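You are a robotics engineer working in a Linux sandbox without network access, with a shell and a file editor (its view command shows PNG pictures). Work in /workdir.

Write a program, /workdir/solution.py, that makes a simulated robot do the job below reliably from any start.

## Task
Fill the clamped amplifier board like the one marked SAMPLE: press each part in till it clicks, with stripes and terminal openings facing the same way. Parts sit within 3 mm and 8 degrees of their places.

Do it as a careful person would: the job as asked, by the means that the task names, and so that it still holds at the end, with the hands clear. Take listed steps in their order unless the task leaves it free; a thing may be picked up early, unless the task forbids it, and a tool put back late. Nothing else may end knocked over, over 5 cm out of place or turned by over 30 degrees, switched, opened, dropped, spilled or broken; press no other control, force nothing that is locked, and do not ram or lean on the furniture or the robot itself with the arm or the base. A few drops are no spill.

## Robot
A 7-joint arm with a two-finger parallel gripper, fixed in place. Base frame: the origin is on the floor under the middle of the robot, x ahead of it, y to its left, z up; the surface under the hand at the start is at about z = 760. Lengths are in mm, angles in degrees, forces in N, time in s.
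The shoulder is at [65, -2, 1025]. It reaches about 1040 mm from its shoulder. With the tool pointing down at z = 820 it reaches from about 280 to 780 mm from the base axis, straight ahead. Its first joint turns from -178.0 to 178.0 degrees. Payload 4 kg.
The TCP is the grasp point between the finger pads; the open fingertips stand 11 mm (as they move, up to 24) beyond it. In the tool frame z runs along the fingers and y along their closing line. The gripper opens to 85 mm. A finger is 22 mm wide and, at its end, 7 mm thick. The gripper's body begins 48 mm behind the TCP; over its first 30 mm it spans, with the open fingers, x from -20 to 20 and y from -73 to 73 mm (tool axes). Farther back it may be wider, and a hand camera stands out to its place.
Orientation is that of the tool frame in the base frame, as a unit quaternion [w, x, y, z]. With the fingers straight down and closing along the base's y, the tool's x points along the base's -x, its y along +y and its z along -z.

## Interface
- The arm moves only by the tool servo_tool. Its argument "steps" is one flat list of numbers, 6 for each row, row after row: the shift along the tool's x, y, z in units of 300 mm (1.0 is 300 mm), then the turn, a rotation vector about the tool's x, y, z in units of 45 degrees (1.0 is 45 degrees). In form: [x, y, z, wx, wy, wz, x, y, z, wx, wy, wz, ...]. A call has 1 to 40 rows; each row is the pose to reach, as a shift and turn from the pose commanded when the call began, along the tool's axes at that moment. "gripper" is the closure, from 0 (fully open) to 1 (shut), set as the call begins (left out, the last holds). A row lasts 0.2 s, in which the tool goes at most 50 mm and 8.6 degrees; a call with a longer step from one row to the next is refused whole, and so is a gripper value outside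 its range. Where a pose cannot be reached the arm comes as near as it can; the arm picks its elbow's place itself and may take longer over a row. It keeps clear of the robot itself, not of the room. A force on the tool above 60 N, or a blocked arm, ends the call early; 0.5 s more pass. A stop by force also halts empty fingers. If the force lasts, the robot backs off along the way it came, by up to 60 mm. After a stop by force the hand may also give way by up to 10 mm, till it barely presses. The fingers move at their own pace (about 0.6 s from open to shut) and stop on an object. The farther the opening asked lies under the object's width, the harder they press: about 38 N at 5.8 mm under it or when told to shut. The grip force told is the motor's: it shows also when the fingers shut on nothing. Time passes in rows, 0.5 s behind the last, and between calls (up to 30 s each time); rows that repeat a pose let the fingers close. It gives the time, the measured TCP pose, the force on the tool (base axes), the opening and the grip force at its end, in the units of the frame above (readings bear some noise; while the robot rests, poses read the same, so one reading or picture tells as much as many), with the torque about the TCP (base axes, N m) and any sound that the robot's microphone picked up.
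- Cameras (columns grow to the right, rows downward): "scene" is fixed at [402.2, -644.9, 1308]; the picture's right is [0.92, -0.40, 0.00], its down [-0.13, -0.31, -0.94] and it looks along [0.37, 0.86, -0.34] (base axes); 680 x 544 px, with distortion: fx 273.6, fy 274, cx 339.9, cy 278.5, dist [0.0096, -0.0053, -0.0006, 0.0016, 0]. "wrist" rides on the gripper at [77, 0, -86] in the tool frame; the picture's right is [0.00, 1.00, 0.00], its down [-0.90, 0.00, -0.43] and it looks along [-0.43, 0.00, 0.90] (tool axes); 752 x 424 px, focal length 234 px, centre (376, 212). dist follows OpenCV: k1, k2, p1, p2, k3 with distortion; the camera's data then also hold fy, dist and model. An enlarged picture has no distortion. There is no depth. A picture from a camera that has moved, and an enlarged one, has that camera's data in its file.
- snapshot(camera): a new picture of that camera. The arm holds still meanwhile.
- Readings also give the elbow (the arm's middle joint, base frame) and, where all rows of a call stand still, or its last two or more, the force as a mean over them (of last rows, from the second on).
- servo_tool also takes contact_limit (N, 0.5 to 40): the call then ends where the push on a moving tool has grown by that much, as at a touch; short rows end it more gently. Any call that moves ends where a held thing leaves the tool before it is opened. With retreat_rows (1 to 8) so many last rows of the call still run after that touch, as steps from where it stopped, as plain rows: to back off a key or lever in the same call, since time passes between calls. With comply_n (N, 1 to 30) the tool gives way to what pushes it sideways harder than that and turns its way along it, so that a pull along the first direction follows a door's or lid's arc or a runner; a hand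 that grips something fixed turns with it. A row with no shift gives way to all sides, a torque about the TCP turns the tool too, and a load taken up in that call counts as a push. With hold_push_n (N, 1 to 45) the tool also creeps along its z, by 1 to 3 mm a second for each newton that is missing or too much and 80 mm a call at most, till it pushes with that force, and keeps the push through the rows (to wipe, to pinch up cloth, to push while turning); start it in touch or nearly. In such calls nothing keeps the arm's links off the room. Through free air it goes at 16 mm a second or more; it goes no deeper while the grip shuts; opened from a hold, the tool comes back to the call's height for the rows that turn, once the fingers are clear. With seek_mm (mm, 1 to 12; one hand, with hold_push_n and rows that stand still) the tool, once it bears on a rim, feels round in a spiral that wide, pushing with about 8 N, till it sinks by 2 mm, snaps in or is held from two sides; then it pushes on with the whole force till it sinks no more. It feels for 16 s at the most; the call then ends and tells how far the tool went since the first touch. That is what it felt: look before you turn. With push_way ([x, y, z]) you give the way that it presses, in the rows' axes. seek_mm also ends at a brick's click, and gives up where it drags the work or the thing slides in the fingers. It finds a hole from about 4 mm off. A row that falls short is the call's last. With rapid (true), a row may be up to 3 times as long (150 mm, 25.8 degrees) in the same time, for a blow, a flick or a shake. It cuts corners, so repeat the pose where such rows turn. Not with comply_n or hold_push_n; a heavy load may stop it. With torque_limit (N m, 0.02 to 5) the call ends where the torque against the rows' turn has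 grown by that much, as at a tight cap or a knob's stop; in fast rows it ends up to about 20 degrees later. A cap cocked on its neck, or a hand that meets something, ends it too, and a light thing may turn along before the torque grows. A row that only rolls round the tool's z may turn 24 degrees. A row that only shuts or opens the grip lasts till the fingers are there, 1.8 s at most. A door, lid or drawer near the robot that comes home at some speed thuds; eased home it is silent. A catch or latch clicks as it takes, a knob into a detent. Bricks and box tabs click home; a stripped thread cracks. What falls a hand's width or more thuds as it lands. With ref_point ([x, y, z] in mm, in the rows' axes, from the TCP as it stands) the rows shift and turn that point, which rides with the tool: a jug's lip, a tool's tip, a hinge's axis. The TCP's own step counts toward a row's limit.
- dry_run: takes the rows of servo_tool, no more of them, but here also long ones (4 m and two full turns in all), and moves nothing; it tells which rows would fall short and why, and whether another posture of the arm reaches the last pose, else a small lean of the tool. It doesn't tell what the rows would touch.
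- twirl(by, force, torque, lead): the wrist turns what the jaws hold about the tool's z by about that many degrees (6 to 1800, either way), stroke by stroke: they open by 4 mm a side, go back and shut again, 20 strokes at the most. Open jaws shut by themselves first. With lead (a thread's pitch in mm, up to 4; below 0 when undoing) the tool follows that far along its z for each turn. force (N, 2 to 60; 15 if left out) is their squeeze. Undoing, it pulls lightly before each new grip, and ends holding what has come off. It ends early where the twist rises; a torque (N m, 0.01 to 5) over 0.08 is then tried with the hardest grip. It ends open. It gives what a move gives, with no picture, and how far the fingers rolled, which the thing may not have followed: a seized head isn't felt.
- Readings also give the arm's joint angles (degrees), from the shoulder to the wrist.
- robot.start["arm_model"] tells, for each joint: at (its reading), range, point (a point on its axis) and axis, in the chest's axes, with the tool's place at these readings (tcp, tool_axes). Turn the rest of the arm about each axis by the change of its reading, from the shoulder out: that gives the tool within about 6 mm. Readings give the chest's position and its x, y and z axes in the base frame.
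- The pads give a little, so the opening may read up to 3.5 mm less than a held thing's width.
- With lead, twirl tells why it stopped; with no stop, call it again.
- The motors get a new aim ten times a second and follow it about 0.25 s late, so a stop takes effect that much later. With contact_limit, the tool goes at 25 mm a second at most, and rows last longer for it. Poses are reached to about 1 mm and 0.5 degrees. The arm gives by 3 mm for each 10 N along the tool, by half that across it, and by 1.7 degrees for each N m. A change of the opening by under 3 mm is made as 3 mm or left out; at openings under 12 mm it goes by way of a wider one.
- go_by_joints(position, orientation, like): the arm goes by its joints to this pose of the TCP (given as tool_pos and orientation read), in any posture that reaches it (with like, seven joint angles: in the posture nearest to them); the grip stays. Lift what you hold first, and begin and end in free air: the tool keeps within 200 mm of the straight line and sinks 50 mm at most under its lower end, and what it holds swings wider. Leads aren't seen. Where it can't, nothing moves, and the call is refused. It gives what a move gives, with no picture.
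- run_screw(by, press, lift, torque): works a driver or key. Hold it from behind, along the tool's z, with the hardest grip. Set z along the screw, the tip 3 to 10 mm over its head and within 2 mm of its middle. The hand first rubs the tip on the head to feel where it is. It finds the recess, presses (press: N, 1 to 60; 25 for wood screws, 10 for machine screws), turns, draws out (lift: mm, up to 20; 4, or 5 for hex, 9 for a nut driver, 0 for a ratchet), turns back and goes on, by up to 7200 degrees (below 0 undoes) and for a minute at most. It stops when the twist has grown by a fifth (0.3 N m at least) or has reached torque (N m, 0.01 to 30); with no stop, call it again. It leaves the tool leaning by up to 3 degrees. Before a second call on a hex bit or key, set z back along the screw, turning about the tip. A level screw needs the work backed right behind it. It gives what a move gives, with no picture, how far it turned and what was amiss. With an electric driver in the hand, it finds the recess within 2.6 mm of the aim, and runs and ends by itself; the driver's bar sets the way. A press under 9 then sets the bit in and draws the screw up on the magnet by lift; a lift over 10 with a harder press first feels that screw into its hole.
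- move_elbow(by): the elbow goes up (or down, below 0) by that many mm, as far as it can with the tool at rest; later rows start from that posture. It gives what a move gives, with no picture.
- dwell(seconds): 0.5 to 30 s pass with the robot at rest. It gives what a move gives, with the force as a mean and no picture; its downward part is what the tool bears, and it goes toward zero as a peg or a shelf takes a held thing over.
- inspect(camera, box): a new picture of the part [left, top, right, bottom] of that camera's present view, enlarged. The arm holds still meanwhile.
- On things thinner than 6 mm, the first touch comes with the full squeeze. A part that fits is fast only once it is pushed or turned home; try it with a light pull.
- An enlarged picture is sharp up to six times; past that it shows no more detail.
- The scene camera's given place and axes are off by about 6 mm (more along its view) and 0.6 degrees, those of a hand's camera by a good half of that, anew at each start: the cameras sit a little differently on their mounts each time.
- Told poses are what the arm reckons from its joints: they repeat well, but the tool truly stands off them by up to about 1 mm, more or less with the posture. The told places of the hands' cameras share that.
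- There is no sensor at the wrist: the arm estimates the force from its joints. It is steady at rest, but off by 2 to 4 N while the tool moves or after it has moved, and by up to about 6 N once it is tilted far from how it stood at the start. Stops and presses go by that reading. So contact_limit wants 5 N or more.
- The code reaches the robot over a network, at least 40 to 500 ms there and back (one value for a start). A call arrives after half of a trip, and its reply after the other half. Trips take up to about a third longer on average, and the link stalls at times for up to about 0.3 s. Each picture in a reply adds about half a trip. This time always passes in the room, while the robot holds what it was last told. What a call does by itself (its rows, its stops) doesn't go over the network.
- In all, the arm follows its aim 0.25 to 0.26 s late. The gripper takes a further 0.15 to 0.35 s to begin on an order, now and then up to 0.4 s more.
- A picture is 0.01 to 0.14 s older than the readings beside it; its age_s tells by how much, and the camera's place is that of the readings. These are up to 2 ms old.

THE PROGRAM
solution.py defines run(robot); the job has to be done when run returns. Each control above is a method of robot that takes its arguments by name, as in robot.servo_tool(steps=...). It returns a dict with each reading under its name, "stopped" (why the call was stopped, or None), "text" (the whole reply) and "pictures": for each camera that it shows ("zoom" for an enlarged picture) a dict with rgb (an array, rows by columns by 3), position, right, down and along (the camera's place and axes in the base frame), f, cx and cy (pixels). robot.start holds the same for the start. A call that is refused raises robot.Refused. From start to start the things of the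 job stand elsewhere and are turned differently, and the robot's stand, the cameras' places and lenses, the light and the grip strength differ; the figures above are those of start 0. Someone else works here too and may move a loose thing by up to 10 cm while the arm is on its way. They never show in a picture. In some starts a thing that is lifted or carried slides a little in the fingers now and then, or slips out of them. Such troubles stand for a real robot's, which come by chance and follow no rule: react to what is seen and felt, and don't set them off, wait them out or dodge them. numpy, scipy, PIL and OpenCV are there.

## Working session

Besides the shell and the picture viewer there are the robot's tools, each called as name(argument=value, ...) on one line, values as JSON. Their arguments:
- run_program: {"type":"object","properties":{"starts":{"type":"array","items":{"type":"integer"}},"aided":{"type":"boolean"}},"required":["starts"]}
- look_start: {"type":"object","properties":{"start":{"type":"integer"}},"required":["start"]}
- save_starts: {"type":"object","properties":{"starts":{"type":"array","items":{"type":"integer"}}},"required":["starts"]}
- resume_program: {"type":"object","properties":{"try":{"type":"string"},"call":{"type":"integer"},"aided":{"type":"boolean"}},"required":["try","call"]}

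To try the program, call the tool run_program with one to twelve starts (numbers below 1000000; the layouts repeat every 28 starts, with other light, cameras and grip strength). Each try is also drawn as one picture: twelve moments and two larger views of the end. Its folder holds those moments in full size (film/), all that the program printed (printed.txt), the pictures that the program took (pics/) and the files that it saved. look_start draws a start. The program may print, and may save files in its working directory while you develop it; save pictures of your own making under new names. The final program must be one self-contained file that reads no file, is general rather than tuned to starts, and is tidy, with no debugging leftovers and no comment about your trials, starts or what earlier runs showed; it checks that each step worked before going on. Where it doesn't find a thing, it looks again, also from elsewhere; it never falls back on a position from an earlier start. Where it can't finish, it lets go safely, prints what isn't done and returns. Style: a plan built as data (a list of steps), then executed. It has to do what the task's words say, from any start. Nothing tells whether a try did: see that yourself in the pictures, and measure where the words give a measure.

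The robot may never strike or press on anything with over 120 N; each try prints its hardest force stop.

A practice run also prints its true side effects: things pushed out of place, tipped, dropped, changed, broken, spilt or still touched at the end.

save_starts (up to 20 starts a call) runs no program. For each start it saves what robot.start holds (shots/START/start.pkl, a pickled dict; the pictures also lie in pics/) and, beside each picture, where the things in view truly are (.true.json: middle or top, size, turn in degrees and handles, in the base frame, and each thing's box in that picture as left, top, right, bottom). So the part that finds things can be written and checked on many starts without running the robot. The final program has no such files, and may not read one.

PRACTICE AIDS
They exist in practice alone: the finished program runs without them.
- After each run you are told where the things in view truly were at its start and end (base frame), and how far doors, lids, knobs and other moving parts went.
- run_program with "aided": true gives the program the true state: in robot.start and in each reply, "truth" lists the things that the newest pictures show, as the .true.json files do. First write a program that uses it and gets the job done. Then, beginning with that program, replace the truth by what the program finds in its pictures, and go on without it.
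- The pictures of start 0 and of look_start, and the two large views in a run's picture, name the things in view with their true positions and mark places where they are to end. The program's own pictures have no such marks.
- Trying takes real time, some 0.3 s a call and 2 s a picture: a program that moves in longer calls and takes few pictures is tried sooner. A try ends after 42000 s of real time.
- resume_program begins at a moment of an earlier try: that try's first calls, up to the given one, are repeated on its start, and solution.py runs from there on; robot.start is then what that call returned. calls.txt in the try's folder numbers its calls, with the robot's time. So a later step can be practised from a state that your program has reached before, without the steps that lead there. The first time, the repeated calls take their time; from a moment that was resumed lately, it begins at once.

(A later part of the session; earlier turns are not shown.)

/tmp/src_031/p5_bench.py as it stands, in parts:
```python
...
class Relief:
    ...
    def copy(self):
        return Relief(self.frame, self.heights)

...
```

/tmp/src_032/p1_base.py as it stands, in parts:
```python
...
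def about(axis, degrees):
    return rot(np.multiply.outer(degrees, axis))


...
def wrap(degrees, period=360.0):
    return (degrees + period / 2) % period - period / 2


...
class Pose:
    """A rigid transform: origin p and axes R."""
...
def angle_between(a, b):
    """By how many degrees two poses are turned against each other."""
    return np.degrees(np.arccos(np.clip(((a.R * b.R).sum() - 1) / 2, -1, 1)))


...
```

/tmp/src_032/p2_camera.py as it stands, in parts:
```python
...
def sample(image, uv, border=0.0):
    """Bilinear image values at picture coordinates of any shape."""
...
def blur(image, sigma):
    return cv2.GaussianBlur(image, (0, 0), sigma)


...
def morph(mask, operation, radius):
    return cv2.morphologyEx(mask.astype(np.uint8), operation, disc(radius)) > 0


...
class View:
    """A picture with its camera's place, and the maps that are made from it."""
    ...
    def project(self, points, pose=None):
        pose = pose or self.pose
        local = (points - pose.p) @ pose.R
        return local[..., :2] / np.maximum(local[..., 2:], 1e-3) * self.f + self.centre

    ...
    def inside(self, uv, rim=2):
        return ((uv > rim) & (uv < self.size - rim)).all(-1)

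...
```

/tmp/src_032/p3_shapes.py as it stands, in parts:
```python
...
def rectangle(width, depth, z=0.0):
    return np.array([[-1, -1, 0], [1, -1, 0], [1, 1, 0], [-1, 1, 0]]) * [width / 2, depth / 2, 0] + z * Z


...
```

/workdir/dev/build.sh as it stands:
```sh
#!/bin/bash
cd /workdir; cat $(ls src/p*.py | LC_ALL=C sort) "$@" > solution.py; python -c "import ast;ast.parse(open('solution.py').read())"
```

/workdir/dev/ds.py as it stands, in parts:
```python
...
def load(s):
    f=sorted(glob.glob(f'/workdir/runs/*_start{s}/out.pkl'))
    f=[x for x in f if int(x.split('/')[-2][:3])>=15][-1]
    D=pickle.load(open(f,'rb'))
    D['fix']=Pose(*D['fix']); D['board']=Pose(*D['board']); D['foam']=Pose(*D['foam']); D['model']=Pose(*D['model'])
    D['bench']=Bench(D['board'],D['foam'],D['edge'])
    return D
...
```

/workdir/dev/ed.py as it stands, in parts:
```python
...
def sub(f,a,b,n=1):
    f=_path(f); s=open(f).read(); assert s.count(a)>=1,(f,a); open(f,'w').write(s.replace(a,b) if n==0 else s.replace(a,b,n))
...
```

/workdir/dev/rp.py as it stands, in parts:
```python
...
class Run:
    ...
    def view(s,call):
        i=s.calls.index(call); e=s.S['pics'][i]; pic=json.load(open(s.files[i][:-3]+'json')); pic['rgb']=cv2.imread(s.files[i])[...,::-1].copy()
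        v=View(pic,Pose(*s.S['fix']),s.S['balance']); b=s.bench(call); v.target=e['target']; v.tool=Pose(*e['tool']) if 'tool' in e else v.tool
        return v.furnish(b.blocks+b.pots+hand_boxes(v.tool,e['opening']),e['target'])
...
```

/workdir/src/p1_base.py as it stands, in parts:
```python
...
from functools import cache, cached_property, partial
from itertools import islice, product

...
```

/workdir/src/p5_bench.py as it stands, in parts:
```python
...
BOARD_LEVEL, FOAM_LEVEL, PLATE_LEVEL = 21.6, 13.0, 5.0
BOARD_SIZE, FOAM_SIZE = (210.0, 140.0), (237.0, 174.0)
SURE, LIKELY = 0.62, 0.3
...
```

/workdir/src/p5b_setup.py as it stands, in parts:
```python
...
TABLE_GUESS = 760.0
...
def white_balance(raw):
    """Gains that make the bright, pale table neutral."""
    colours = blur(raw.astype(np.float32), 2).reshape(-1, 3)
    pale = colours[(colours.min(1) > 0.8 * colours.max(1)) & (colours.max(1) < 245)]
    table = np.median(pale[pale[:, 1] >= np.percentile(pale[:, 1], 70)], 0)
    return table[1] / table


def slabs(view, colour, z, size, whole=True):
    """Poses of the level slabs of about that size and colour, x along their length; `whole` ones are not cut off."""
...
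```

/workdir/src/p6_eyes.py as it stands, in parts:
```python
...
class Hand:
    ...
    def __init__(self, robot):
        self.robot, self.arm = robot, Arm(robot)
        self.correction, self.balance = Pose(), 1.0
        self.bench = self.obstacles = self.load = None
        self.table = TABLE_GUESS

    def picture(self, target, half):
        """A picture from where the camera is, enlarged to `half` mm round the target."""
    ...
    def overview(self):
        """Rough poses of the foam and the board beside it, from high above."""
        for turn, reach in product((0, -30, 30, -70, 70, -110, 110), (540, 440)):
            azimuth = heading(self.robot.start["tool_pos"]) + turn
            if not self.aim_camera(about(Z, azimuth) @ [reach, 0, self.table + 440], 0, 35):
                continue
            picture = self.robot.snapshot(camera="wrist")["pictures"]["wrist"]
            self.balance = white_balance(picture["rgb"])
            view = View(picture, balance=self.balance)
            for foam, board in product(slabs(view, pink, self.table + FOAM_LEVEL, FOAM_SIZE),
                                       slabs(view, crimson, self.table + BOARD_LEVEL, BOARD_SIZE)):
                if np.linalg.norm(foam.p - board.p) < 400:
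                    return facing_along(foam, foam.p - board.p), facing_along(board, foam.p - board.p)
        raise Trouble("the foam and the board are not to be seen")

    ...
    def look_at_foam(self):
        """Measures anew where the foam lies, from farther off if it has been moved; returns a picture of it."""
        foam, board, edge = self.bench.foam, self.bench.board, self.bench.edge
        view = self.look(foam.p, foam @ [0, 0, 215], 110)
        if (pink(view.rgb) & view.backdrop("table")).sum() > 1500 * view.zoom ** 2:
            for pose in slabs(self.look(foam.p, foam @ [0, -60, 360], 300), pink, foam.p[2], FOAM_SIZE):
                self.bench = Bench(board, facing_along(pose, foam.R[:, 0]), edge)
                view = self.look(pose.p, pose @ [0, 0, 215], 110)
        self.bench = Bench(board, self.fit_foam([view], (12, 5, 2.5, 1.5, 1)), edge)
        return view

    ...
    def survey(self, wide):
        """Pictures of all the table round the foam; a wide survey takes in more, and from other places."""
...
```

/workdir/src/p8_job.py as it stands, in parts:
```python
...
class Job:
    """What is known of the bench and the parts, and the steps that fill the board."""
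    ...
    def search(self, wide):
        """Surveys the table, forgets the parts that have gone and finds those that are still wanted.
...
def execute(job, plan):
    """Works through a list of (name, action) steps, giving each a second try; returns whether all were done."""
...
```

```bash
cd /workdir; ls runs/038_start18013/pics | head -40 | tr '\n' ' '; python - <<'E'
import glob,cv2,numpy as np,os
fs=sorted(glob.glob('/workdir/runs/038_start18013/pics/*wrist.png'))[:7]
print(fs)
L=[cv2.imread(f) for f in fs[1:7]]
cv2.imwrite('/tmp/g.jpg',np.vstack([np.hstack(L[i:i+2]) for i in range(0,6,2)]))
E
cat src/p5b_setup.py; grep -n "def pink" -A22 src/*.py; grep -n "def white_balance" -A14 src/*.py
```

```text
000_scene.json 000_scene.png 000_wrist.json 000_wrist.png 003_wrist.json 003_wrist.png 005_wrist.json 005_wrist.png 008_wrist.json 008_wrist.png 010_wrist.json 010_wrist.png 013_wrist.json 013_wrist.png 015_wrist.json 015_wrist.png 018_wrist.json 018_wrist.png 020_wrist.json 020_wrist.png 027_wrist.json 027_wrist.png 029_wrist.json 029_wrist.png 032_wrist.json 032_wrist.png 034_wrist.json 034_wrist.png 037_wrist.json 037_wrist.png 039_wrist.json 039_wrist.png 042_wrist.json 042_wrist.png 044_wrist.json 044_wrist.png 051_wrist.json 051_wrist.png 054_wrist.json 054_wrist.png ['/workdir/runs/038_start18013/pics/000_wrist.png', '/workdir/runs/038_start18013/pics/003_wrist.png', '/workdir/runs/038_start18013/pics/005_wrist.png', '/workdir/runs/038_start18013/pics/008_wrist.png', '/workdir/runs/038_start18013/pics/010_wrist.png', '/workdir/runs/038_start18013/pics/013_wrist.png', '/workdir/runs/038_start18013/pics/015_wrist.png']


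# ---------------------------------------------------------------- finding the furniture

TABLE_GUESS = 760.0


def outline(width, depth):
    shape = Shape(4.0)
    shape.mark(rectangle(width, depth), Z)
    return shape.finish()


def white_balance(raw):
    """Gains that make the bright, pale table neutral."""
    colours = blur(raw.astype(np.float32), 2).reshape(-1, 3)
    pale = colours[(colours.min(1) > 0.8 * colours.max(1)) & (colours.max(1) < 245)]
    table = np.median(pale[pale[:, 1] >= np.percentile(pale[:, 1], 70)], 0)
    return table[1] / table


def slabs(view, colour, z, size, whole=True):
    """Poses of the level slabs of about that size and colour, x along their length; `whole` ones are not cut off."""
    grid = Pose([-1100, -1100, z]) @ (2.0 * np.indices((1100, 1100)).T @ np.eye(2, 3))
    ahead = (grid - view.pose.p) @ view.pose.R[:, 2] > 10
    mask = colour(sample(blur(view.rgb, 0.7), view.project(grid))) & ahead
    mask = morph(morph(mask, cv2.MORPH_CLOSE, 6), cv2.MORPH_OPEN, 3)
    found = []
    for contour in cv2.findContours(mask.astype(np.uint8), cv2.RETR_EXTERNAL, cv2.CHAIN_APPROX_NONE)[0]:
        middle, sides, turn = cv2.minAreaRect(contour)
        if np.abs(2 * np.sort(sides)[::-1] / size - 1).max() < 0.2 and cv2.contourArea(contour) > 0.5 * np.prod(sides):
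            found.append(Pose([*(2 * np.array(middle) - 1100), z], about(Z, turn + 90 * (sides[0] < sides[1]))))
    return [pose for pose in found if not whole or view.inside(view.project(pose @ rectangle(*size))).all()]


def facing_along(pose, way):
    """The slab's pose, turned half round if its x points against that way."""
    return pose if pose.R[:, 0] @ way > 0 else pose @ Pose(R=about(Z, 180))


def match_holes(view, board, darkness):
    """Pixels of the board's holes in a picture, and the holes' numbers."""
    scale, red = view.scale(board.p), view.rgb[..., 0]
    around = cv2.morphologyEx(red, cv2.MORPH_CLOSE, np.ones((int(5 * scale) | 1,) * 2))
    _, _, stats, centres = cv2.connectedComponentsWithStats((red < darkness * around).astype(np.uint8))
    area = stats[:, 4] / scale ** 2
    pixels = centres[(area > 3) & (area < 30) & (stats[:, 4] > 0.4 * stats[:, 2] * stats[:, 3])
                     & view.inside(centres, 4 * scale)] + 0.5
    spots = board.inv() @ view.ground(pixels, board.p[2])
    pairs = np.zeros(0, int)
    for turn, stretch in product(np.arange(-5, 6), (0.97, 1, 1.03)):
        shifts = (HOLES - stretch * (spots @ about(Z, turn))[:, None]).reshape(-1, 3)
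        near = np.flatnonzero(np.abs(shifts).max(1) < 30)
        if len(near):
            group = max(cKDTree(shifts[near]).query_ball_point(shifts[near], 1.5), key=len)
            pairs = max(pairs, near[group], key=len)
    spot, hole = np.divmod(pairs, len(HOLES))
    return pixels[spot], hole


def calibrate(views, board):
    """How the camera really sits on its mount, and the board's pose, from pictures of the board's holes."""
    matches = [max(((view, *match_holes(view, board, darkness)) for darkness in (0.5, 0.6, 0.7)),
                   key=lambda match: len(match[2])) for view in views]
    matches = [match for match in matches if len(match[2]) >= 12]
    if len(matches) < 4:
        raise Trouble("the board's holes are not to be seen")

    def poses(x):
        return Pose().nudged(x[:6]), board.nudged(np.r_[x[6:9], 0, 0, x[9]])

    def misfit(x):
        correction, placed = poses(x)
        terms = [x[:6] / [4, 4, 4, 0.5, 0.5, 0.5]]
        for (view, pixels, holes), slip in zip(matches, x[10:].reshape(-1, 6)):
            seen = view.project(placed @ HOLES[holes], view.told.nudged(slip) @ correction)
            terms += [(seen - pixels).ravel() / view.scale(placed.p) / 0.15, slip / [0.3, 0.3, 0.3, 0.05, 0.05, 0.05]]
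        return np.concatenate(terms)
    return poses(least_squares(misfit, np.zeros(10 + 6 * len(matches)), loss="soft_l1").x)


def table_edge(board, views):
    """Where the table ends in front, as y in the board's frame."""
    ys = np.arange(-115, -260, -1.0)
    points = board @ np.stack(np.broadcast_arrays(np.arange(150, 400, 5.0), ys[:, None], -BOARD_LEVEL), -1)
    light = np.max([sample(view.rgb[..., 1], view.project(points)) * view.shows(points) for view in views], 0)
    light = np.median(light, axis=1)
    return ys[np.argmax(np.r_[light[:-1] < 0.6 * np.percentile(light[:25], 70), True])]


def find_slots(view, foam):
    """The open slots in the foam, as their middles and lengths."""
    step = 0.25
    xs, ys = (np.arange(6 - size / 2, size / 2 - 6, step) for size in FOAM_SIZE)
    points = foam @ np.stack(np.broadcast_arrays(xs, ys[:, None], 0), -1)
    red, foamy = (sample(image, view.project(points)) for image in (view.rgb[..., 0], np.float32(view.foamy)))
    clear = view.shows(points, 4)
    around = cv2.morphologyEx(red, cv2.MORPH_CLOSE, np.ones((29, 1)))
    _, _, stats, centres = cv2.connectedComponentsWithStats(((red < 0.68 * around) & clear).astype(np.uint8))
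    slots = []
    for (left, upper, length, width, area), centre in zip(stats[1:], centres[1:]):
        window = np.s_[max(upper - 10, 0):upper + width + 10, max(left - 10, 0):left + length + 10]
        rim = np.ones(red[window].shape, bool)
        rim[5:-5, 5:-5] = False
        if 7 < length * step < 32 and 2 < area / length * step < 4.2 and width * step < 5 \
                and (foamy * clear)[window][rim].mean() > 0.93:
            slots.append((foam @ [xs[0] + centre[0] * step, ys[0] + centre[1] * step, 0], length * step))
    return slots


def find_strays(view, foam, parts):
    """Points that cover whatever lies on the foam apart from these parts."""
    ground = foam.inv() @ view.ground(np.indices(view.size).T + 0.5, foam.p[2])
    on_top = (np.abs(ground[..., :2]) < np.divide(FOAM_SIZE, 2) - 3).all(-1) & view.backdrop("foam")
    things = morph(on_top & ~view.foamy, cv2.MORPH_OPEN, 2.4 * view.zoom)
    _, labels, stats, _ = cv2.connectedComponentsWithStats(things.astype(np.uint8))
    taken = morph(view.backdrop("hand"), cv2.MORPH_DILATE, 3)
    for part in parts:
        taken |= silhouette(part.kind, part.pose, view)
    strays = things & ~np.isin(labels, labels[taken]) & (stats[labels, 4] > 50 * view.zoom ** 2)
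    return view.ground(np.argwhere(strays)[:, ::-1] + 0.5, foam.p[2] + 8) + 16 * Z


def foam_came_along(before, after, point):
    """Whether the foam's slots and mottling round a point kept their place in the picture while the hand rose."""
    points = point + (0.7 * np.indices((140, 140)).reshape(2, -1).T - 49) @ np.eye(2, 3)
    then, now = before.project(points), after.project(points)

    def detail(view, uv):
        green = np.log(view.rgb[..., 1] + 12)
        foam = morph(view.foamy, cv2.MORPH_CLOSE, 2.5 * view.zoom) & ~view.backdrop("hand")
        foam = morph(foam, cv2.MORPH_ERODE, 8).astype(np.float32)
        wide = blur(green * foam, 2 * view.zoom) / (blur(foam, 2 * view.zoom) + 1e-3)
        return sample((blur(green, 0.5 * view.zoom) - wide).clip(-0.1, 0.1) * foam, uv)
    first = unit(detail(before, then))
    return first @ unit(detail(after, then)) > max(first @ unit(detail(after, now)), 0.2)


def locate_sample(views, rough):
    """The sample's pose, from where its relays and film capacitors show and from its outline."""
    marks = [(place.at, kind) for place in PLACES for kind in place.kinds if kind in (RELAY, FILM)]
    turns = np.add.outer((0, 180), np.arange(-8, 9, 2)).ravel()
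    shifts = (np.indices((41, 41)).reshape(2, -1).T * 2.0 - 40) @ np.eye(2, 3)
    votes = 0
    for view, (at, kind) in product(views, marks):
        points = rough @ (shifts[:, None] + about(Z, turns) @ (at.p + kind.height * Z))
        votes = votes + sample(view.patches(kind.paint, 4), view.project(points))
    shift, turn = np.unravel_index(votes.argmax(), votes.shape)
    pose, rim = rough @ Pose(shifts[shift], about(Z, turns[turn])), outline(*BOARD_SIZE)
    options = [refine(rim, pose.shifted(aside), views, (5, 5, 0.01, 0.01, 0.01, 3), reaches=(5, 3, 1.5, 1))[0]
               for aside in (0, *circle(6, 8))]
    return max(options, key=lambda option: sum(judge(kind, [option @ at], views)[0][0] for at, kind in marks))


def read_place(views, frame, place):
    """Evidence, match, kind and seat for each way in which a place of a board may be filled, likeliest first."""
    options = []
    for kind, turn in product(place.kinds, (0, 180) if place.kinds[0].keyed else (0,)):
        seat = place.at @ Pose(R=about(Z, turn))
        pose = refine(kind.fine, frame @ seat, views, (1.5, 1.5, 1, 0.01, 0.01, 0.01))[0]
        evidence, match = judge(kind, [pose], views)
        options.append((evidence[0], match[0], kind, seat))
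    return sorted(options, key=lambda option: -option[0])


def clutter_relief(bench, views, parts, before):
    """All space behind and beside the foam that neither these pictures nor earlier ones show to be empty.

    The things that lie about near the work are low; the tall ones stand farther back.
    """
    step, ceiling = 3, 150
    xs, ys = np.arange(-330, 700, step), np.arange(bench.edge + 8, 400, step)
    grid = bench.base @ np.stack(np.broadcast_arrays(xs, ys[:, None], 0.0), -1)
    beyond = bench.foam.inv() @ grid - [*np.divide(FOAM_SIZE, 2), 0]
    solid = (beyond[..., :2].max(-1) > 6) & ((ys[:, None] > 80) | (xs > 150))
    for part in parts:
        solid &= part.box.distance(grid * [1, 1, 0] + part.centre * Z) > 5
    heights = np.zeros(solid.shape, np.float32)
    masks = [view.bare & ~view.backdrop("hand") for view in views]
    for z in range(2, ceiling, 5):
        points, votes = grid[solid] + z * Z, 0
        for view, mask in zip(views, masks):
            uv = view.project(points)
            u, v = np.clip(uv, 0, view.size - 1).astype(int).T
            votes += view.inside(uv) & mask[v, u]
        solid[solid] = votes < (2 if z < 40 else 1)
        heights[solid] = z + 4
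    heights = ndimage.grey_opening(heights, 2)
    heights[heights > ceiling - 5] = 260
    back = ys[:, None] + 110 * (np.abs(xs - 385) > 255)
    heights = np.minimum(heights, np.interp(back, (200, 290, 320), (60, 100, 260)))
    relief = Relief(bench.board, bench.table)
    relief.add_points(grid.reshape(-1, 3) + heights.reshape(-1, 1) * Z)
    relief.heights = cv2.dilate(relief.heights, np.ones((step, step)))
    return Relief(bench.board, np.minimum(relief.heights, before.heights)) if before else relief
src/p2_camera.py:38:def pink(rgb):
src/p2_camera.py-39-    r, g, b = np.moveaxis(rgb + 1.0, -1, 0)
src/p2_camera.py-40-    return (r > 1.12 * g) & (b > g + 0.15 * (r - g)) & (b < 1.05 * r) & (g > 0.55 * r) & (r > 60)
src/p2_camera.py-41-
src/p2_camera.py-42-
src/p2_camera.py-43-def crimson(rgb):
src/p2_camera.py-44-    r, g, b = np.moveaxis(rgb + 1.0, -1, 0)
src/p2_camera.py-45-    return (r > 1.4 * g) & (r > 1.35 * b) & (r > 45) & ~pink(rgb)
src/p2_camera.py-46-
src/p2_camera.py-47-
src/p2_camera.py-48-def balanced(raw, balance):
src/p2_camera.py-49-    """A picture's colours at an even brightness, with the red and blue restored that overexposed pink has lost."""
src/p2_camera.py-50-    rgb = raw * np.float32(balance)
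src/p2_camera.py-51-    r, g, b = np.moveaxis(blur(rgb, 1) + 1, -1, 0)
src/p2_camera.py-52-    washed = ramp(blur(raw[..., 0], 1) * 1.0, 240, 250) * ramp(np.minimum(r, b) / g, 1.0, 1.04)
src/p2_camera.py-53-    rgb = rgb + washed[..., None] * np.maximum(rgb[..., 1:2] * [1.19, 1, 1.07] - rgb, 0)
src/p2_camera.py-54-    return (rgb * 185 / max(np.percentile(rgb[::4, ::4].max(-1), 75), 30)).astype(np.float16)
src/p2_camera.py-55-
src/p2_camera.py-56-
src/p2_camera.py-57-class View:
src/p2_camera.py-58-    """A picture with its camera's place, and the maps that are made from it."""
src/p2_camera.py-59-
src/p2_camera.py-60-    def __init__(self, picture, correction=Pose(), balance=1.0):
src/p5b_setup.py:14:def white_balance(raw):
src/p5b_setup.py-15-    """Gains that make the bright, pale table neutral."""
src/p5b_setup.py-16-    colours = blur(raw.astype(np.float32), 2).reshape(-1, 3)
src/p5b_setup.py-17-    pale = colours[(colours.min(1) > 0.8 * colours.max(1)) & (colours.max(1) < 245)]
src/p5b_setup.py-18-    table = np.median(pale[pale[:, 1] >= np.percentile(pale[:, 1], 70)], 0)
src/p5b_setup.py-19-    return table[1] / table
src/p5b_setup.py-20-
src/p5b_setup.py-21-
src/p5b_setup.py-22-def slabs(view, colour, z, size, whole=True):
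src/p5b_setup.py-23-    """Poses of the level slabs of about that size and colour, x along their length; `whole` ones are not cut off."""
src/p5b_setup.py-24-    grid = Pose([-1100, -1100, z]) @ (2.0 * np.indices((1100, 1100)).T @ np.eye(2, 3))
src/p5b_setup.py-25-    ahead = (grid - view.pose.p) @ view.pose.R[:, 2] > 10
src/p5b_setup.py-26-    mask = colour(sample(blur(view.rgb, 0.7), view.project(grid))) & ahead
src/p5b_setup.py-27-    mask = morph(morph(mask, cv2.MORPH_CLOSE, 6), cv2.MORPH_OPEN, 3)
src/p5b_setup.py-28-    found = []
```

View /tmp/g.jpg

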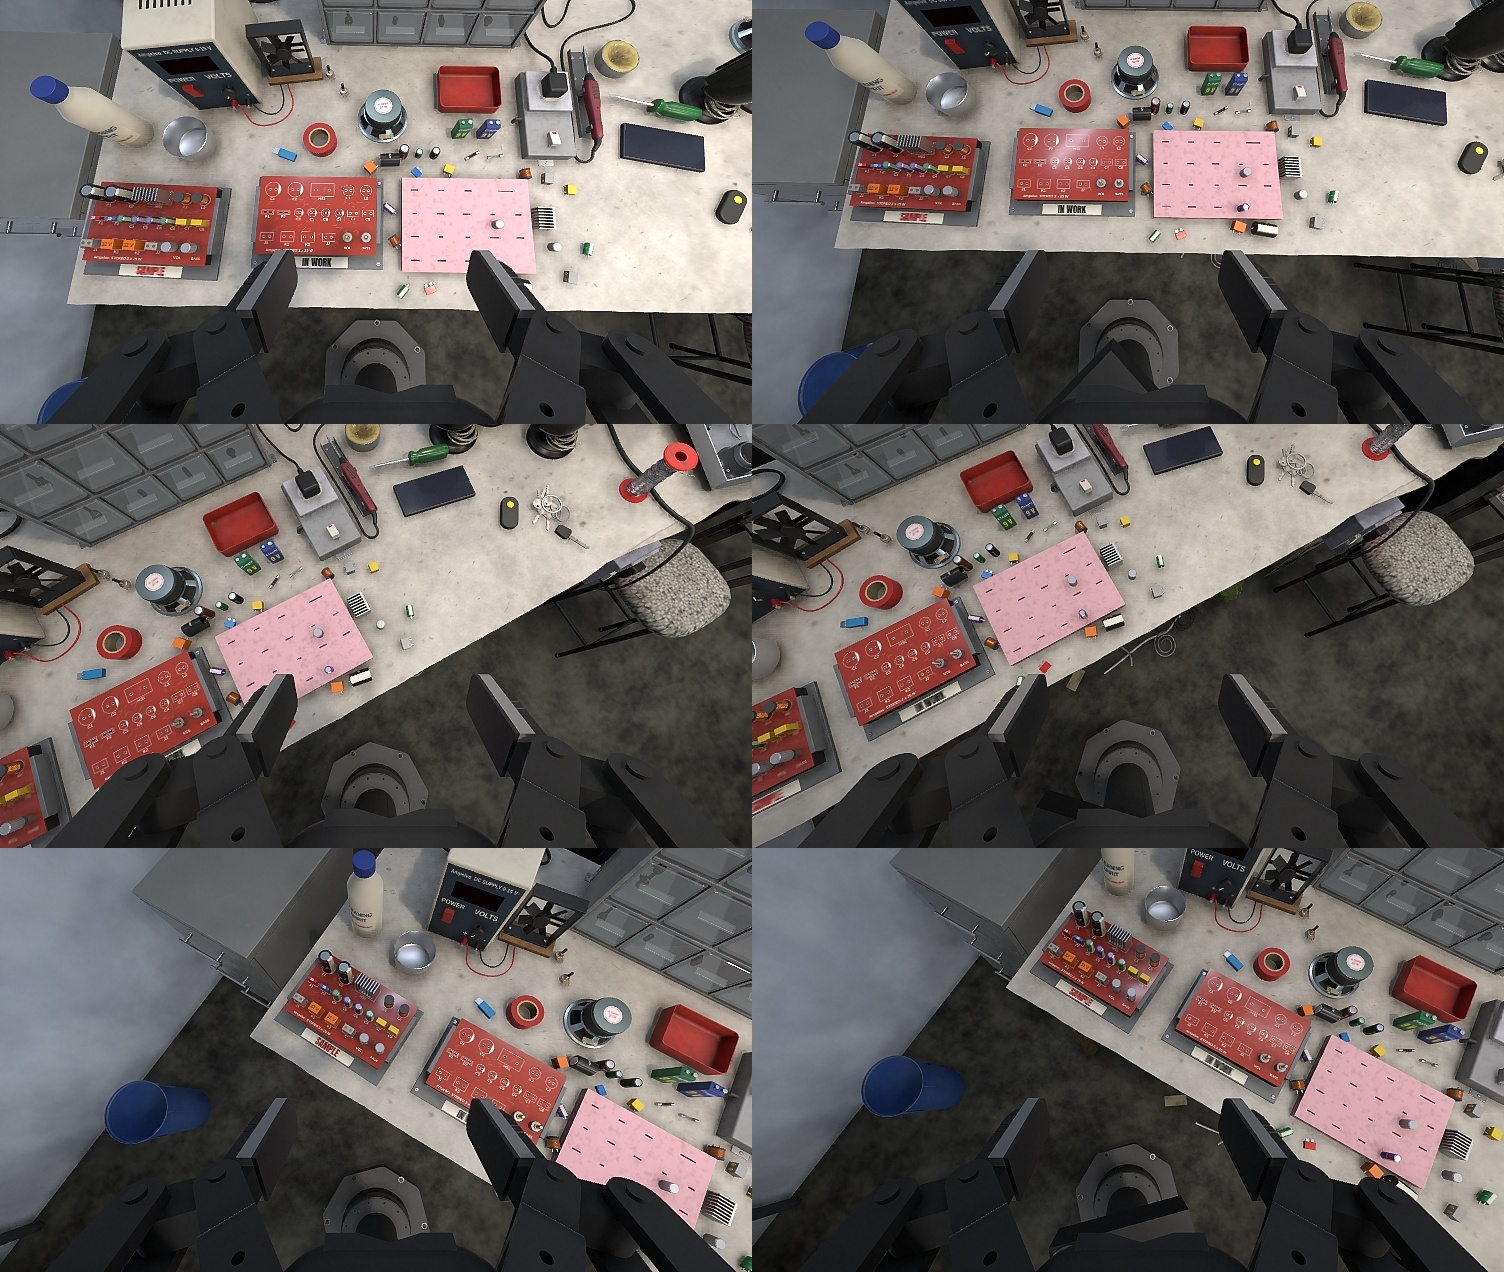

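```bash
cd /workdir; cat > /tmp/t1.py <<'E'
import glob,json
for f in sorted(glob.glob('/workdir/src/p*.py')): exec(compile(open(f).read(), f, 'exec'))
np.set_printoptions(suppress=True,precision=1,linewidth=200)
def loadpic(f):
    d=json.load(open(f[:-4]+'.json')); d['rgb']=cv2.imread(f)[...,::-1].copy(); return d
fs=sorted(glob.glob('/workdir/runs/038_start18013/pics/*wrist.png'))[1:7]
print(json.load(open(fs[0][:-4]+'.json')))
L=[]
for f in fs:
    p=loadpic(f); bal=white_balance(p['rgb']); view=View(p,balance=bal)
    for colour,z,size in ((pink,760+FOAM_LEVEL,FOAM_SIZE),(crimson,760+BOARD_LEVEL,BOARD_SIZE)):
        grid = Pose([-1100, -1100, z]) @ (2.0 * np.indices((1100, 1100)).T @ np.eye(2, 3))
        ahead = (grid - view.pose.p) @ view.pose.R[:, 2] > 10
        m0 = colour(sample(blur(view.rgb, 0.7), view.project(grid))) & ahead
        mask = morph(morph(m0, cv2.MORPH_CLOSE, 6), cv2.MORPH_OPEN, 3)
        for c in cv2.findContours(mask.astype(np.uint8), cv2.RETR_EXTERNAL, cv2.CHAIN_APPROX_NONE)[0]:
            middle, sides, turn = cv2.minAreaRect(c)
            if max(sides)>60: print(f[-13:],colour.__name__,2*np.array(middle)-1100,2*np.array(sides),round(cv2.contourArea(c)/np.prod(sides),2))
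        if colour is crimson: L.append((m0*100+mask*150).astype(np.uint8)[600:1000,550:950])
cv2.imwrite('/tmp/g.jpg',np.vstack([np.hstack(L[:3]),np.hstack(L[3:])]))
E
python /tmp/t1.py; sed -n 1,37p src/p2_camera.py; sed -n 57,110p src/p2_camera.py
```

```text
{'position': [375.8, 387.3, 1199.4], 'right': [0.7169, -0.6972, 0.0033], 'down': [-0.6879, -0.7081, -0.1599], 'along': [0.1138, 0.1125, -0.9871], 'f': 233.9, 'cx': 376.0, 'cy': 212.0, 'age_s': 0.039}
003_wrist.png pink [531.5 301.5] [173.9 248.9] 0.89
003_wrist.png crimson [115.9 694.2] [158.8 221. ] 0.78
003_wrist.png crimson [728.5 483.5] [101.8 123. ] 0.97
003_wrist.png crimson [354.5 515.5] [172.5 213.5] 0.82
003_wrist.png crimson [872. 285.] [120.2  26.9] 0.82
005_wrist.png pink [530. 302.] [175.4 246.1] 0.97
005_wrist.png crimson [115. 693.] [161.2 223.4] 0.77
005_wrist.png crimson [726.5 482.5] [106.1 124.5] 0.96
005_wrist.png crimson [354. 515.] [171.1 213.5] 0.69
005_wrist.png crimson [871.4 286.7] [122.3  26.6] 0.79
008_wrist.png pink [880. 290.] [130.1  28.3] 0.8
008_wrist.png pink [525.5 306.5] [175.4 241.8] 0.88
008_wrist.png crimson [166.9 653. ] [144.2  71.4] 0.76
008_wrist.png crimson [726. 485.] [106.1 123. ] 0.96
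008_wrist.png crimson [353. 517.] [172.5 223.4] 0.79
008_wrist.png crimson [870.1 286.9] [120.4  21.2] 0.71
010_wrist.png pink [879.5 288.5] [124.5  29.7] 0.66
010_wrist.png pink [526. 305.] [179.6 241.8] 0.96
010_wrist.png crimson [148.5 658.3] [167.1 106.7] 0.72
010_wrist.png crimson [725.5 484.5] [110.3 120.2] 0.96
010_wrist.png crimson [353. 516.] [171.1 222. ] 0.82
013_wrist.png crimson [118.8 691.2] [161.8 214.2] 0.76
013_wrist.png crimson [726. 486.] [104.7 138.6] 0.95
013_wrist.png crimson [356.9 513.4] [164.8 225.5] 0.76
015_wrist.png pink [536. 301.] [168.3 261.6] 0.79
015_wrist.png crimson [118.4 690.8] [163.3 213.8] 0.75
015_wrist.png crimson [724.5 484.5] [108.9 135.8] 0.93
015_wrist.png crimson [359.5 511.5] [171.1 223.4] 0.8


# ---------------------------------------------------------------- pictures

WIDTH, HEIGHT, FOCAL = 752, 424, 234.0
PAINTS = ["red", "blue", "yellow", "orange", "green", "purple", "dark", "grey", "white", "metal", "pin", "any", "shiny"]
HUES = {"red": (358, 13), "blue": (212, 18), "yellow": (48, 13), "orange": (22, 13), "green": (135, 40),
        "purple": (270, 26)}


def sample(image, uv, border=0.0):
    """Bilinear image values at picture coordinates of any shape."""
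    flat = np.nan_to_num(uv.reshape(-1, 2) - 0.5, nan=-9).clip(-9, 9999).astype(np.float32)
    count = len(flat)
    grid = np.zeros((count // 1000 + 1, 1000, 2), np.float32)
    grid.reshape(-1, 2)[:count] = flat
    values = cv2.remap(image, grid, None, cv2.INTER_LINEAR, borderValue=(border,) * 4)
    return values.reshape(-1, *image.shape[2:])[:count].reshape(uv.shape[:-1] + image.shape[2:])


def blur(image, sigma):
    return cv2.GaussianBlur(image, (0, 0), sigma)


def disc(radius):
    span = np.arange(-int(radius), int(radius) + 1)
    return (np.hypot(*np.meshgrid(span, span)) <= radius + 0.3).astype(np.uint8)


def morph(mask, operation, radius):
    return cv2.morphologyEx(mask.astype(np.uint8), operation, disc(radius)) > 0


def ramp(values, zero, one):
    return np.clip((values - zero) / (one - zero), 0, 1)


class View:
    """A picture with its camera's place, and the maps that are made from it."""

    def __init__(self, picture, correction=Pose(), balance=1.0):
        axes = np.array([picture["right"], picture["down"], picture["along"]]).T
        self.told = Pose(picture["position"], rot(rotvec(axes)))
        self.pose, self.tool = self.told @ correction, self.told @ MOUNT.inv()
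        self.f, self.centre = picture["f"], np.array([picture["cx"], picture["cy"]])
        self.colours = balanced(picture["rgb"], balance)
        self.glare = blur(picture["rgb"], 1).min(-1) > 230
        self.size = np.array(self.colours.shape[1::-1])

    @property
    def rgb(self):
        return self.colours.astype(np.float32)

    def project(self, points, pose=None):
        pose = pose or self.pose
        local = (points - pose.p) @ pose.R
        return local[..., :2] / np.maximum(local[..., 2:], 1e-3) * self.f + self.centre

    def rays(self, uv):
        flat = (uv - self.centre) / self.f
        return np.concatenate([flat, np.ones_like(flat[..., :1])], -1) @ self.pose.R.T

    def ground(self, uv, z):
        """Where the rays through these pixels meet the level z."""
        rays = self.rays(uv)
        return self.pose.p + rays * ((z - self.pose.p[2]) / np.minimum(rays[..., 2:], -1e-3))

    def inside(self, uv, rim=2):
        return ((uv > rim) & (uv < self.size - rim)).all(-1)

    def scale(self, point):
        """Pixels per mm at that point."""
        return self.f / max((point - self.pose.p) @ self.pose.R[:, 2], 1.0)

    def furnish(self, blocks, target):
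        """Notes for each pixel which known block it shows, how far that is off, and its paint."""
        self.zoom = self.scale(target)
        rays = self.rays(np.indices(self.size // 2).T * 2.0 + 1)
        depth, owner = np.full(rays.shape[:2], 3000, np.float32), np.zeros(rays.shape[:2], np.uint8)
        for number, block in enumerate(blocks, 1):
            uv = self.project(block.corners()) / 2
            (left, top), (right, bottom) = np.clip([uv.min(0), uv.max(0) + 2], 0, self.size // 2).astype(int)
            window = np.s_[top:bottom, left:right]
            reach = block.hit(self.pose.p, rays[window])
            owner[window][reach < depth[window]] = number
            depth[window] = np.minimum(depth[window], reach)
        self.depth, self.owner = (image.repeat(2, 0).repeat(2, 1) for image in (depth, owner))
        self.backdrops = ["dark"] + [block.paint for block in blocks]
        return self

    def backdrop(self, *names):
```

View /tmp/g.jpg

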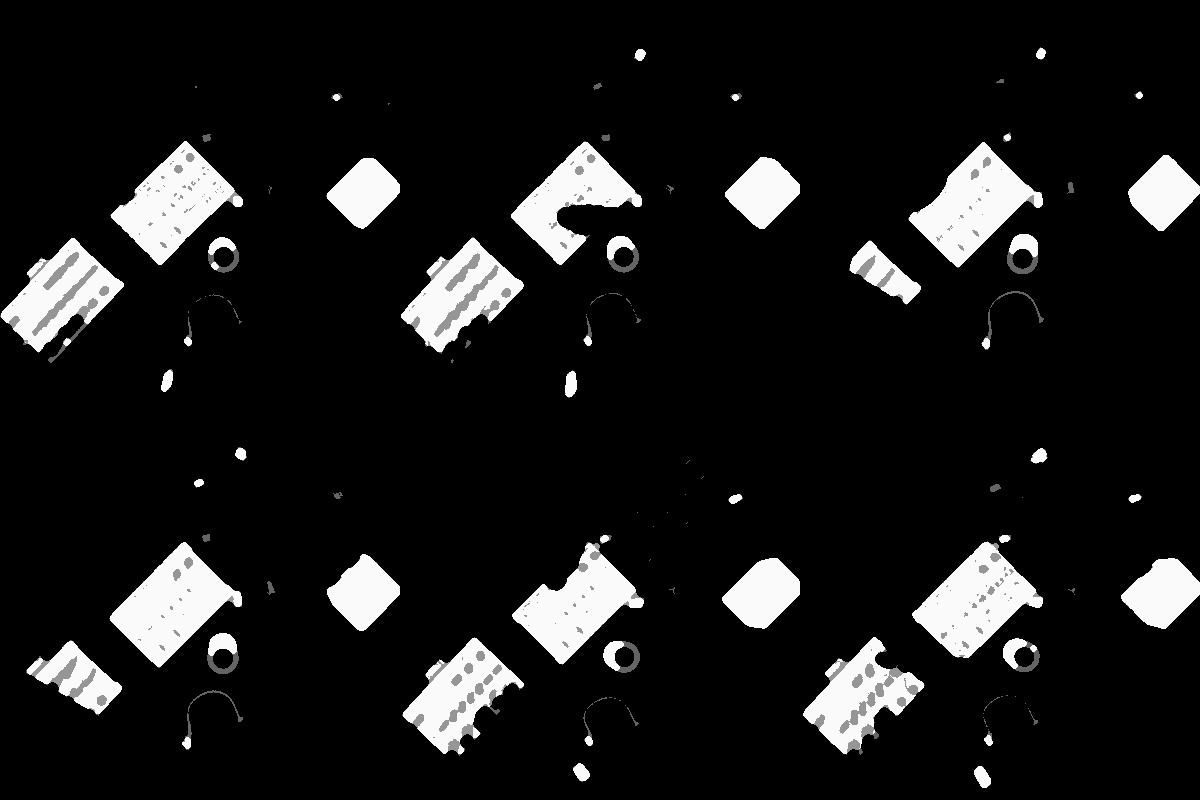

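```bash
cd /workdir; cat > /tmp/t2.py <<'E'
import glob,json,os
for f in sorted(glob.glob('/workdir/src/p*.py')): exec(compile(open(f).read(), f, 'exec'))
np.set_printoptions(suppress=True,precision=1,linewidth=200)
def loadpic(f):
    d=json.load(open(f[:-4]+'.json')); d['rgb']=cv2.imread(f)[...,::-1].copy(); return d
rows=[]
for d in sorted(glob.glob('/workdir/runs/0[23]*')):
    fs=sorted(glob.glob(d+'/pics/*_wrist.png'))
    fs=[f for f in fs if not f.endswith('000_wrist.png')][:6]
    for f in fs:
        p=loadpic(f)
        if abs(p['position'][2]-1200)>15: continue
        bal=white_balance(p['rgb']); view=View(p,balance=bal); line=f'{os.path.basename(d)} {f[-13:-10]} '
        out={}
        for colour,z,size in ((pink,760+FOAM_LEVEL,FOAM_SIZE),(crimson,760+BOARD_LEVEL,BOARD_SIZE)):
            grid = Pose([-1100, -1100, z]) @ (2.0 * np.indices((1100, 1100)).T @ np.eye(2, 3))
            ahead = (grid - view.pose.p) @ view.pose.R[:, 2] > 10
            m0 = morph(colour(sample(blur(view.rgb, 0.7), view.project(grid))) & ahead, cv2.MORPH_CLOSE, 6)
            for r in (3,7,10):
                mask = morph(m0, cv2.MORPH_OPEN, r); c_=[]
                for c in cv2.findContours(mask.astype(np.uint8), cv2.RETR_EXTERNAL, cv2.CHAIN_APPROX_NONE)[0]:
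                    middle, sides, turn = cv2.minAreaRect(c)
                    if min(sides)>45 and max(sides)>75: c_.append((2*np.array(middle)-1100,2*np.sort(sides)[::-1],turn+90*(sides[0]<sides[1])))
                out[colour.__name__,r]=c_
        rows.append((line,out))
import pickle; pickle.dump(rows,open('/tmp/rows.pkl','wb'))
for col,size in (('pink',FOAM_SIZE),('crimson',BOARD_SIZE)):
  for r in (3,7,10):
    E=[]
    for line,out in rows:
        if not out['pink',10] or not out[col,r]: E.append([np.nan]*3); continue
        foam=out['pink',10][0][0]
        m,s,t=min(out[col,r],key=lambda c:np.linalg.norm(c[0]-foam))
        E.append([*(s/size-1)*100,wrap(t,45)])
    E=np.array(E); print(col,r,len(E),'nan',np.isnan(E[:,0]).sum(),'min',np.nanmin(E,0),'p5',np.nanpercentile(E,5,axis=0),'p95',np.nanpercentile(E,95,axis=0),'max',np.nanmax(E,0))
E
time python /tmp/t2.py; sed -n '/def read_sample/,/def find_parts/p' src/p8_job.py
```

```text
pink 3 128 nan 12 min [-29.1 -38.6  -1.6] p5 [-5.3 -3.3 -0.7] p95 [7.6 8.9 0.9] max [12.2 16.3  4.4]
pink 7 128 nan 12 min [-30.2 -38.6  -1.7] p5 [-5.3 -4.9 -1. ] p95 [3.9 8.1 0.9] max [ 6.2 15.4 14. ]
pink 10 128 nan 12 min [-32.  -39.9  -1.6] p5 [-4.7 -5.7 -0.9] p95 [3.2 7.6 0.6] max [ 5.  15.4 22.4]
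crimson 3 128 nan 30 min [-25.2 -23.2  -0.6] p5 [-5.3 -2.8 -0.1] p95 [ 5.8 18.8  0.1] max [19.9 23.2  3. ]
crimson 7 128 nan 30 min [-26.5 -28.3  -0.6] p5 [ -6.6 -14.6   0. ] p95 [3.  7.1 0.5] max [ 3.7 15.2  3. ]
crimson 10 128 nan 31 min [-27.9 -29.3   0. ] p5 [-9.8 -4.4  0. ] p95 [1.8 4.  0. ] max [ 3.  13.1  0.9]
    def read_sample(self):
        rough = self.hand.find_sample()
        views = self.hand.look_over(rough)
        self.model = locate_sample(views, rough)
        readings = {place: read_place(views, self.model, place)[0] for place in PLACES}
        if np.median([match for _, match, _, _ in readings.values()]) < 0.35:
            raise Trouble("the sample cannot be made out")
        self.seats = {place: (kind, seat) for place, (_, _, kind, seat) in readings.items()}

    def missing(self):
        """The kinds of the parts that are neither fitted nor known to lie anywhere."""
        kinds = [kind for place, (kind, _) in self.seats.items() if place not in self.fitted]
        for part in self.parts:
            kinds.remove(part.kind)
        return kinds

    def wanted(self, part):
        return part.kind in self.missing() and not any(map(part.overlaps, self.known))

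    def note_clutter(self, views, before, leads=()):
        self.clutter = clutter_relief(self.bench, views, [*self.parts, *leads], before)
        self.replace(None, None)

    def still_there(self, part, views):
        kind, near = part.kind, nearest(views, part.centre)
        pose = refine(kind.fine, part.pose, near, (1, 1, 0.5, 0.01, 0.01, 2), pivot=kind.middle)[0]
        return len(near) < 2 or judge(kind, [pose], near)[1][0] > LIKELY

    def search(self, wide):
        """Surveys the table, forgets the parts that have gone and finds those that are still wanted.

        Faint finds, and those that give trouble, count only if nothing better turns up.
        """
        views = self.hand.survey(wide)
        present = [part for part in self.parts if self.still_there(part, views)]
        doubtful = [part for part in present if not part.origin and (part.score < SURE or self.setbacks_of(part) > 1)]
        self.parts, self.strays = [part for part in present if part not in doubtful], np.zeros((0, 3))
        corners = ((-160, self.bench.edge), (620, 250)) if wide else ((-50, self.bench.edge), (540, 190))
        leads = self.bench.find(self.missing(), views, *corners, self.known)
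        clutter = self.clutter
        self.note_clutter(views, clutter, [lead for lead in leads if lead.score > SURE])
        for lead in filter(self.wanted, leads):
            with suppress(Trouble):
                part = lead if lead.score > SURE else self.study(lead)
                if part and part.score > 0.52 and self.wanted(part):
                    (self.parts if part.score > SURE else doubtful).append(part)
        for part in filter(self.wanted, sorted(doubtful, key=lambda part: -part.score)):
            self.parts.append(part)
        self.note_clutter(views, clutter)
        for view in sorted(views, key=lambda view: -np.linalg.norm(view.pose.p - self.bench.foam.p)):
            self.note_slots(view)

    def find_parts(self):
real	0m48.608s
user	0m44.261s
sys	0m2.325s
```

```bash
cd /workdir; cat dev/ed.py; python - <<'E'
exec(open('dev/ed.py').read())
sub('p5b','''    """Poses of the level slabs of about that size and colour, x along their length; `whole` ones are not cut off."""
''','''    """Poses of the level slabs of about that size and colour, best first, with x along their length.

    They are outlined with and without the small things of like colour that adjoin them; `whole` ones are not cut off.
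    """
''')
sub('p5b','''    mask = colour(sample(blur(view.rgb, 0.7), view.project(grid))) & ahead
    mask = morph(morph(mask, cv2.MORPH_CLOSE, 6), cv2.MORPH_OPEN, 3)
    found = []
    for contour in cv2.findContours(mask.astype(np.uint8), cv2.RETR_EXTERNAL, cv2.CHAIN_APPROX_NONE)[0]:
        middle, sides, turn = cv2.minAreaRect(contour)
        if np.abs(2 * np.sort(sides)[::-1] / size - 1).max() < 0.2 and cv2.contourArea(contour) > 0.5 * np.prod(sides):
            found.append(Pose([*(2 * np.array(middle) - 1100), z], about(Z, turn + 90 * (sides[0] < sides[1]))))
    return [pose for pose in found if not whole or view.inside(view.project(pose @ rectangle(*size))).all()]
''','''    mask = morph(colour(sample(blur(view.rgb, 0.7), view.project(grid))) & ahead, cv2.MORPH_CLOSE, 6)
    misfits = {}
    for radius in (3, 10):
        blobs = morph(mask, cv2.MORPH_OPEN, radius).astype(np.uint8)
        for contour in cv2.findContours(blobs, cv2.RETR_EXTERNAL, cv2.CHAIN_APPROX_NONE)[0]:
            middle, sides, turn = cv2.minAreaRect(contour)
            pose = Pose([*(2 * np.array(middle) - 1100), z], about(Z, turn + 90 * (sides[0] < sides[1])))
            shown = not whole or view.inside(view.project(pose @ rectangle(*size))).all()
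            if shown and cv2.contourArea(contour) > 0.5 * np.prod(sides):
                misfits[pose] = np.abs(2 * np.sort(sides)[::-1] / size - 1).max()
    return [pose for pose in sorted(misfits, key=misfits.get) if misfits[pose] < 0.2]
''')
sub('p6','''        self.table = TABLE_GUESS
''','''        self.table = TABLE_GUESS
        self.outlooks = cycle(product((0, -30, -65, -15, 30, 65), (540, 440)))
''')
sub('p6','''        """Rough poses of the foam and the board beside it, from high above."""
        for turn, reach in product((0, -30, 30, -70, 70, -110, 110), (540, 440)):
''','''        """Rough poses of the foam and the board beside it, from high above; each call begins at a new outlook."""
        foams, boards = [], []
        for turn, reach in islice(self.outlooks, 11):
''')
sub('p6','''            for foam, board in product(slabs(view, pink, self.table + FOAM_LEVEL, FOAM_SIZE),
                                       slabs(view, crimson, self.table + BOARD_LEVEL, BOARD_SIZE)):
''','''            foams += slabs(view, pink, self.table + FOAM_LEVEL, FOAM_SIZE)
            boards += slabs(view, crimson, self.table + BOARD_LEVEL, BOARD_SIZE)
            for foam, board in product(foams, boards):
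''')
sub('p6',"pink, foam.p[2], FOAM_SIZE):","pink, foam.p[2], FOAM_SIZE)[:1]:")
sub('p1',"from itertools import islice, product","from itertools import cycle, islice, product")
E
grep -n "slabs(" src/*.py; grep -n -i "lock" dev/trace.py | head; sed -n '/def find_parts/,/def study/p' src/p8_job.py; sed -n '/^class Job/,/def read_sample/p' src/p8_job.py
```

```text
import glob as _g
def _path(f): return '/workdir/'+f if '/' in f else _g.glob(f'/workdir/src/{f}_*.py')[0]
def sub(f,a,b,n=1):
    f=_path(f); s=open(f).read(); assert s.count(a)>=1,(f,a); open(f,'w').write(s.replace(a,b) if n==0 else s.replace(a,b,n))
def cut(f,a,b,new):
    f=_path(f); s=open(f).read(); i=s.index(a); j=s.index(b,i) if b else len(s); open(f,'w').write(s[:i]+new+s[j:])
src/p5b_setup.py:22:def slabs(view, colour, z, size, whole=True):
src/p6_eyes.py:104:            foams += slabs(view, pink, self.table + FOAM_LEVEL, FOAM_SIZE)
src/p6_eyes.py:105:            boards += slabs(view, crimson, self.table + BOARD_LEVEL, BOARD_SIZE)
src/p6_eyes.py:133:            return [facing_along(model, board.R[:, 0]) for model in slabs(view, crimson, board.p[2], BOARD_SIZE, whole)
src/p6_eyes.py:152:            for pose in slabs(self.look(foam.p, foam @ [0, -60, 360], 300), pink, foam.p[2], FOAM_SIZE)[:1]:
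113:_LOCK = open('/tmp/heavy.lock', 'w')
114:_wrap(Hand, 'survey', lambda r, *a: _fc.flock(_LOCK, _fc.LOCK_EX))
118:    finally: _ct.CDLL('libc.so.6').malloc_trim(0); _fc.flock(_LOCK, _fc.LOCK_UN)
    def find_parts(self):
        self.search(wide=False)
        if self.missing() or any(part.score < SURE for part in self.parts):
            self.search(wide=True)

    def study(self, part):
class Job:
    """What is known of the bench and the parts, and the steps that fill the board."""

    def __init__(self, robot):
        self.hand = Hand(robot)
        self.arm = self.hand.arm
        self.seats, self.fitted, self.parts, self.slots, self.shunned, self.setbacks = {}, {}, [], [], [], []
        self.model = self.clutter = self.transfer = None
        self.strays = np.zeros((0, 3))
        self.silent = set()
        self.mishaps = (Trouble, robot.Refused, ValueError, IndexError)  # a fit that finds nothing raises the last two

    @property
    def bench(self):
        return self.hand.bench

    @property
    def known(self):
        return [*self.parts, *self.fitted.values()]

    def relief(self, without=None):
        relief = Relief(self.bench.board, np.maximum(self.bench.relief.heights, self.clutter.heights))
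        relief.add_block(Box(self.model, [-120, -95, 0], [120, 75, 36]))
        relief.add_points(self.strays)
        for block in self.bench.pots:
            relief.add_block(block)
        for part in self.known:
            if part is not without:
                relief.add_part(part)
        return relief

    def planner(self, part, seat=None):
        return Planner(self.arm.kinematics, self.bench, self.relief(part), self.slots, self.shunned, seat)

    def replace(self, old, new):
        self.parts = [part for part in [*self.parts, new] if part and part is not old]
        self.hand.obstacles = self.relief().grown(7)
        return new

    def read_sample(self):
```

```bash
cd /workdir; sed -n 110,120p dev/trace.py; python - <<'E'
import json,glob
f=glob.glob('/workdir/shots/8017/pics/*wrist.true.json')[0]; d=json.load(open(f)); print(str(d)[:500])
E
cat > dev/setup_only.py <<'E'


import fcntl as _fc, ctypes as _ct
def run(robot):
    truth = {}
    class Spy:
        def __getattr__(s, n):
            a = getattr(robot, n)
            if n not in ('inspect', 'snapshot'): return a
            def call(**k):
                r = a(**k)
                for t in r.get('truth') or []:
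                    if 'middle' in t: truth[(t.get('name'), *np.round(np.array(t['middle']) / 3))] = t
                return r
            return call
    job = Job(Spy())
    preparation = [("measure the bench", job.hand.learn_bench), ("read the sample", job.read_sample)]
    if not all(execute(job, [step]) or execute(job, [step]) for step in preparation):
        return print('SETUP FAILED')
    lock = open('/tmp/heavy.lock', 'w'); survey, search, wide = job.hand.survey, job.search, []
    def locked_survey(w):
        wide.append(w); _fc.flock(lock, _fc.LOCK_EX); return survey(w)
    def unlocked_search(wide):
        try: search(wide)
        finally: _ct.CDLL('libc.so.6').malloc_trim(0); _fc.flock(lock, _fc.LOCK_UN)
    job.hand.survey, job.search = locked_survey, unlocked_search
    execute(job, [("find the parts", job.find_parts)])
    sig = ''.join(k.name[0] + ('!' if angle_between(s, p.at) > 90 else '') for p, (k, s) in job.seats.items())
    T = np.array([t['middle'] for t in truth.values()]); names = [t.get('name') for t in truth.values()]
    odd = []
    for p in job.parts:
        d = np.linalg.norm(T - p.centre, axis=1); i = d.argmin()
        if d[i] > 5 or p.score < SURE or p.kind.name.split()[-1] not in str(names[i]): odd.append(f'{p.kind.name} {p.score:.2f} {d[i]:.0f}mm {names[i]}')
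    print(sig, len(job.parts), 'wide' * any(wide), odd)
E
dev/build.sh dev/setup_only.py; free -m
```

```text
    pk = lambda p: (p.p, p.R)
    if job.bench: _pk.dump(dict(pics=_S['pics'], states=_S.get('states'), hands=_S.get('hands'), settle=_S.get('settle'), fix=pk(job.hand.correction), balance=job.hand.balance, board=pk(job.bench.board), edge=job.bench.edge), open('state.pkl', 'wb'))
    print('END fitted', len(job.fitted), 'real s', round(_t.time() - _S['t0']), {k: round(v) for k, v in _T.items()}, 'troubles', len(_S.get('troubles', [])), 'MB', _res.getrusage(0).ru_maxrss // 1024, 'cpu', round(_t.process_time()), np.linalg.solve(job.arm.normal, job.arm.sums))
_LOCK = open('/tmp/heavy.lock', 'w')
_wrap(Hand, 'survey', lambda r, *a: _fc.flock(_LOCK, _fc.LOCK_EX))
_search = Job.search
def _se(job, wide):
    try: _search(job, wide)
    finally: _ct.CDLL('libc.so.6').malloc_trim(0); _fc.flock(_LOCK, _fc.LOCK_UN)
Job.search = _se
{'time_s': 0.0, 'things': [{'name': 'red plug fuse', 'centre': [397.0, 275.0, 763.0], 'size': [19.0, 5.0, 18.0], 'yaw': -24.0, 'tilt': 90, 'foot_top_z': [760.0, 765.0], 'box': [298, 252, 309, 262]}, {'name': 'blue plug fuse', 'centre': [537.0, 441.0, 763.0], 'size': [19.0, 5.0, 18.0], 'yaw': -90.0, 'tilt': 90, 'foot_top_z': [760.0, 765.0], 'box': [379, 302, 388, 309]}, {'name': 'yellow film capacitor', 'centre': [717.0, 215.0, 765.0], 'size': [18.0, 10.0, 21.0], 'yaw': 39.0, 'tilt': 90, 'foot_to
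               total        used        free      shared  buff/cache   available
Mem:            3984         367        3414          13         463        3616
Swap:              0           0           0
```

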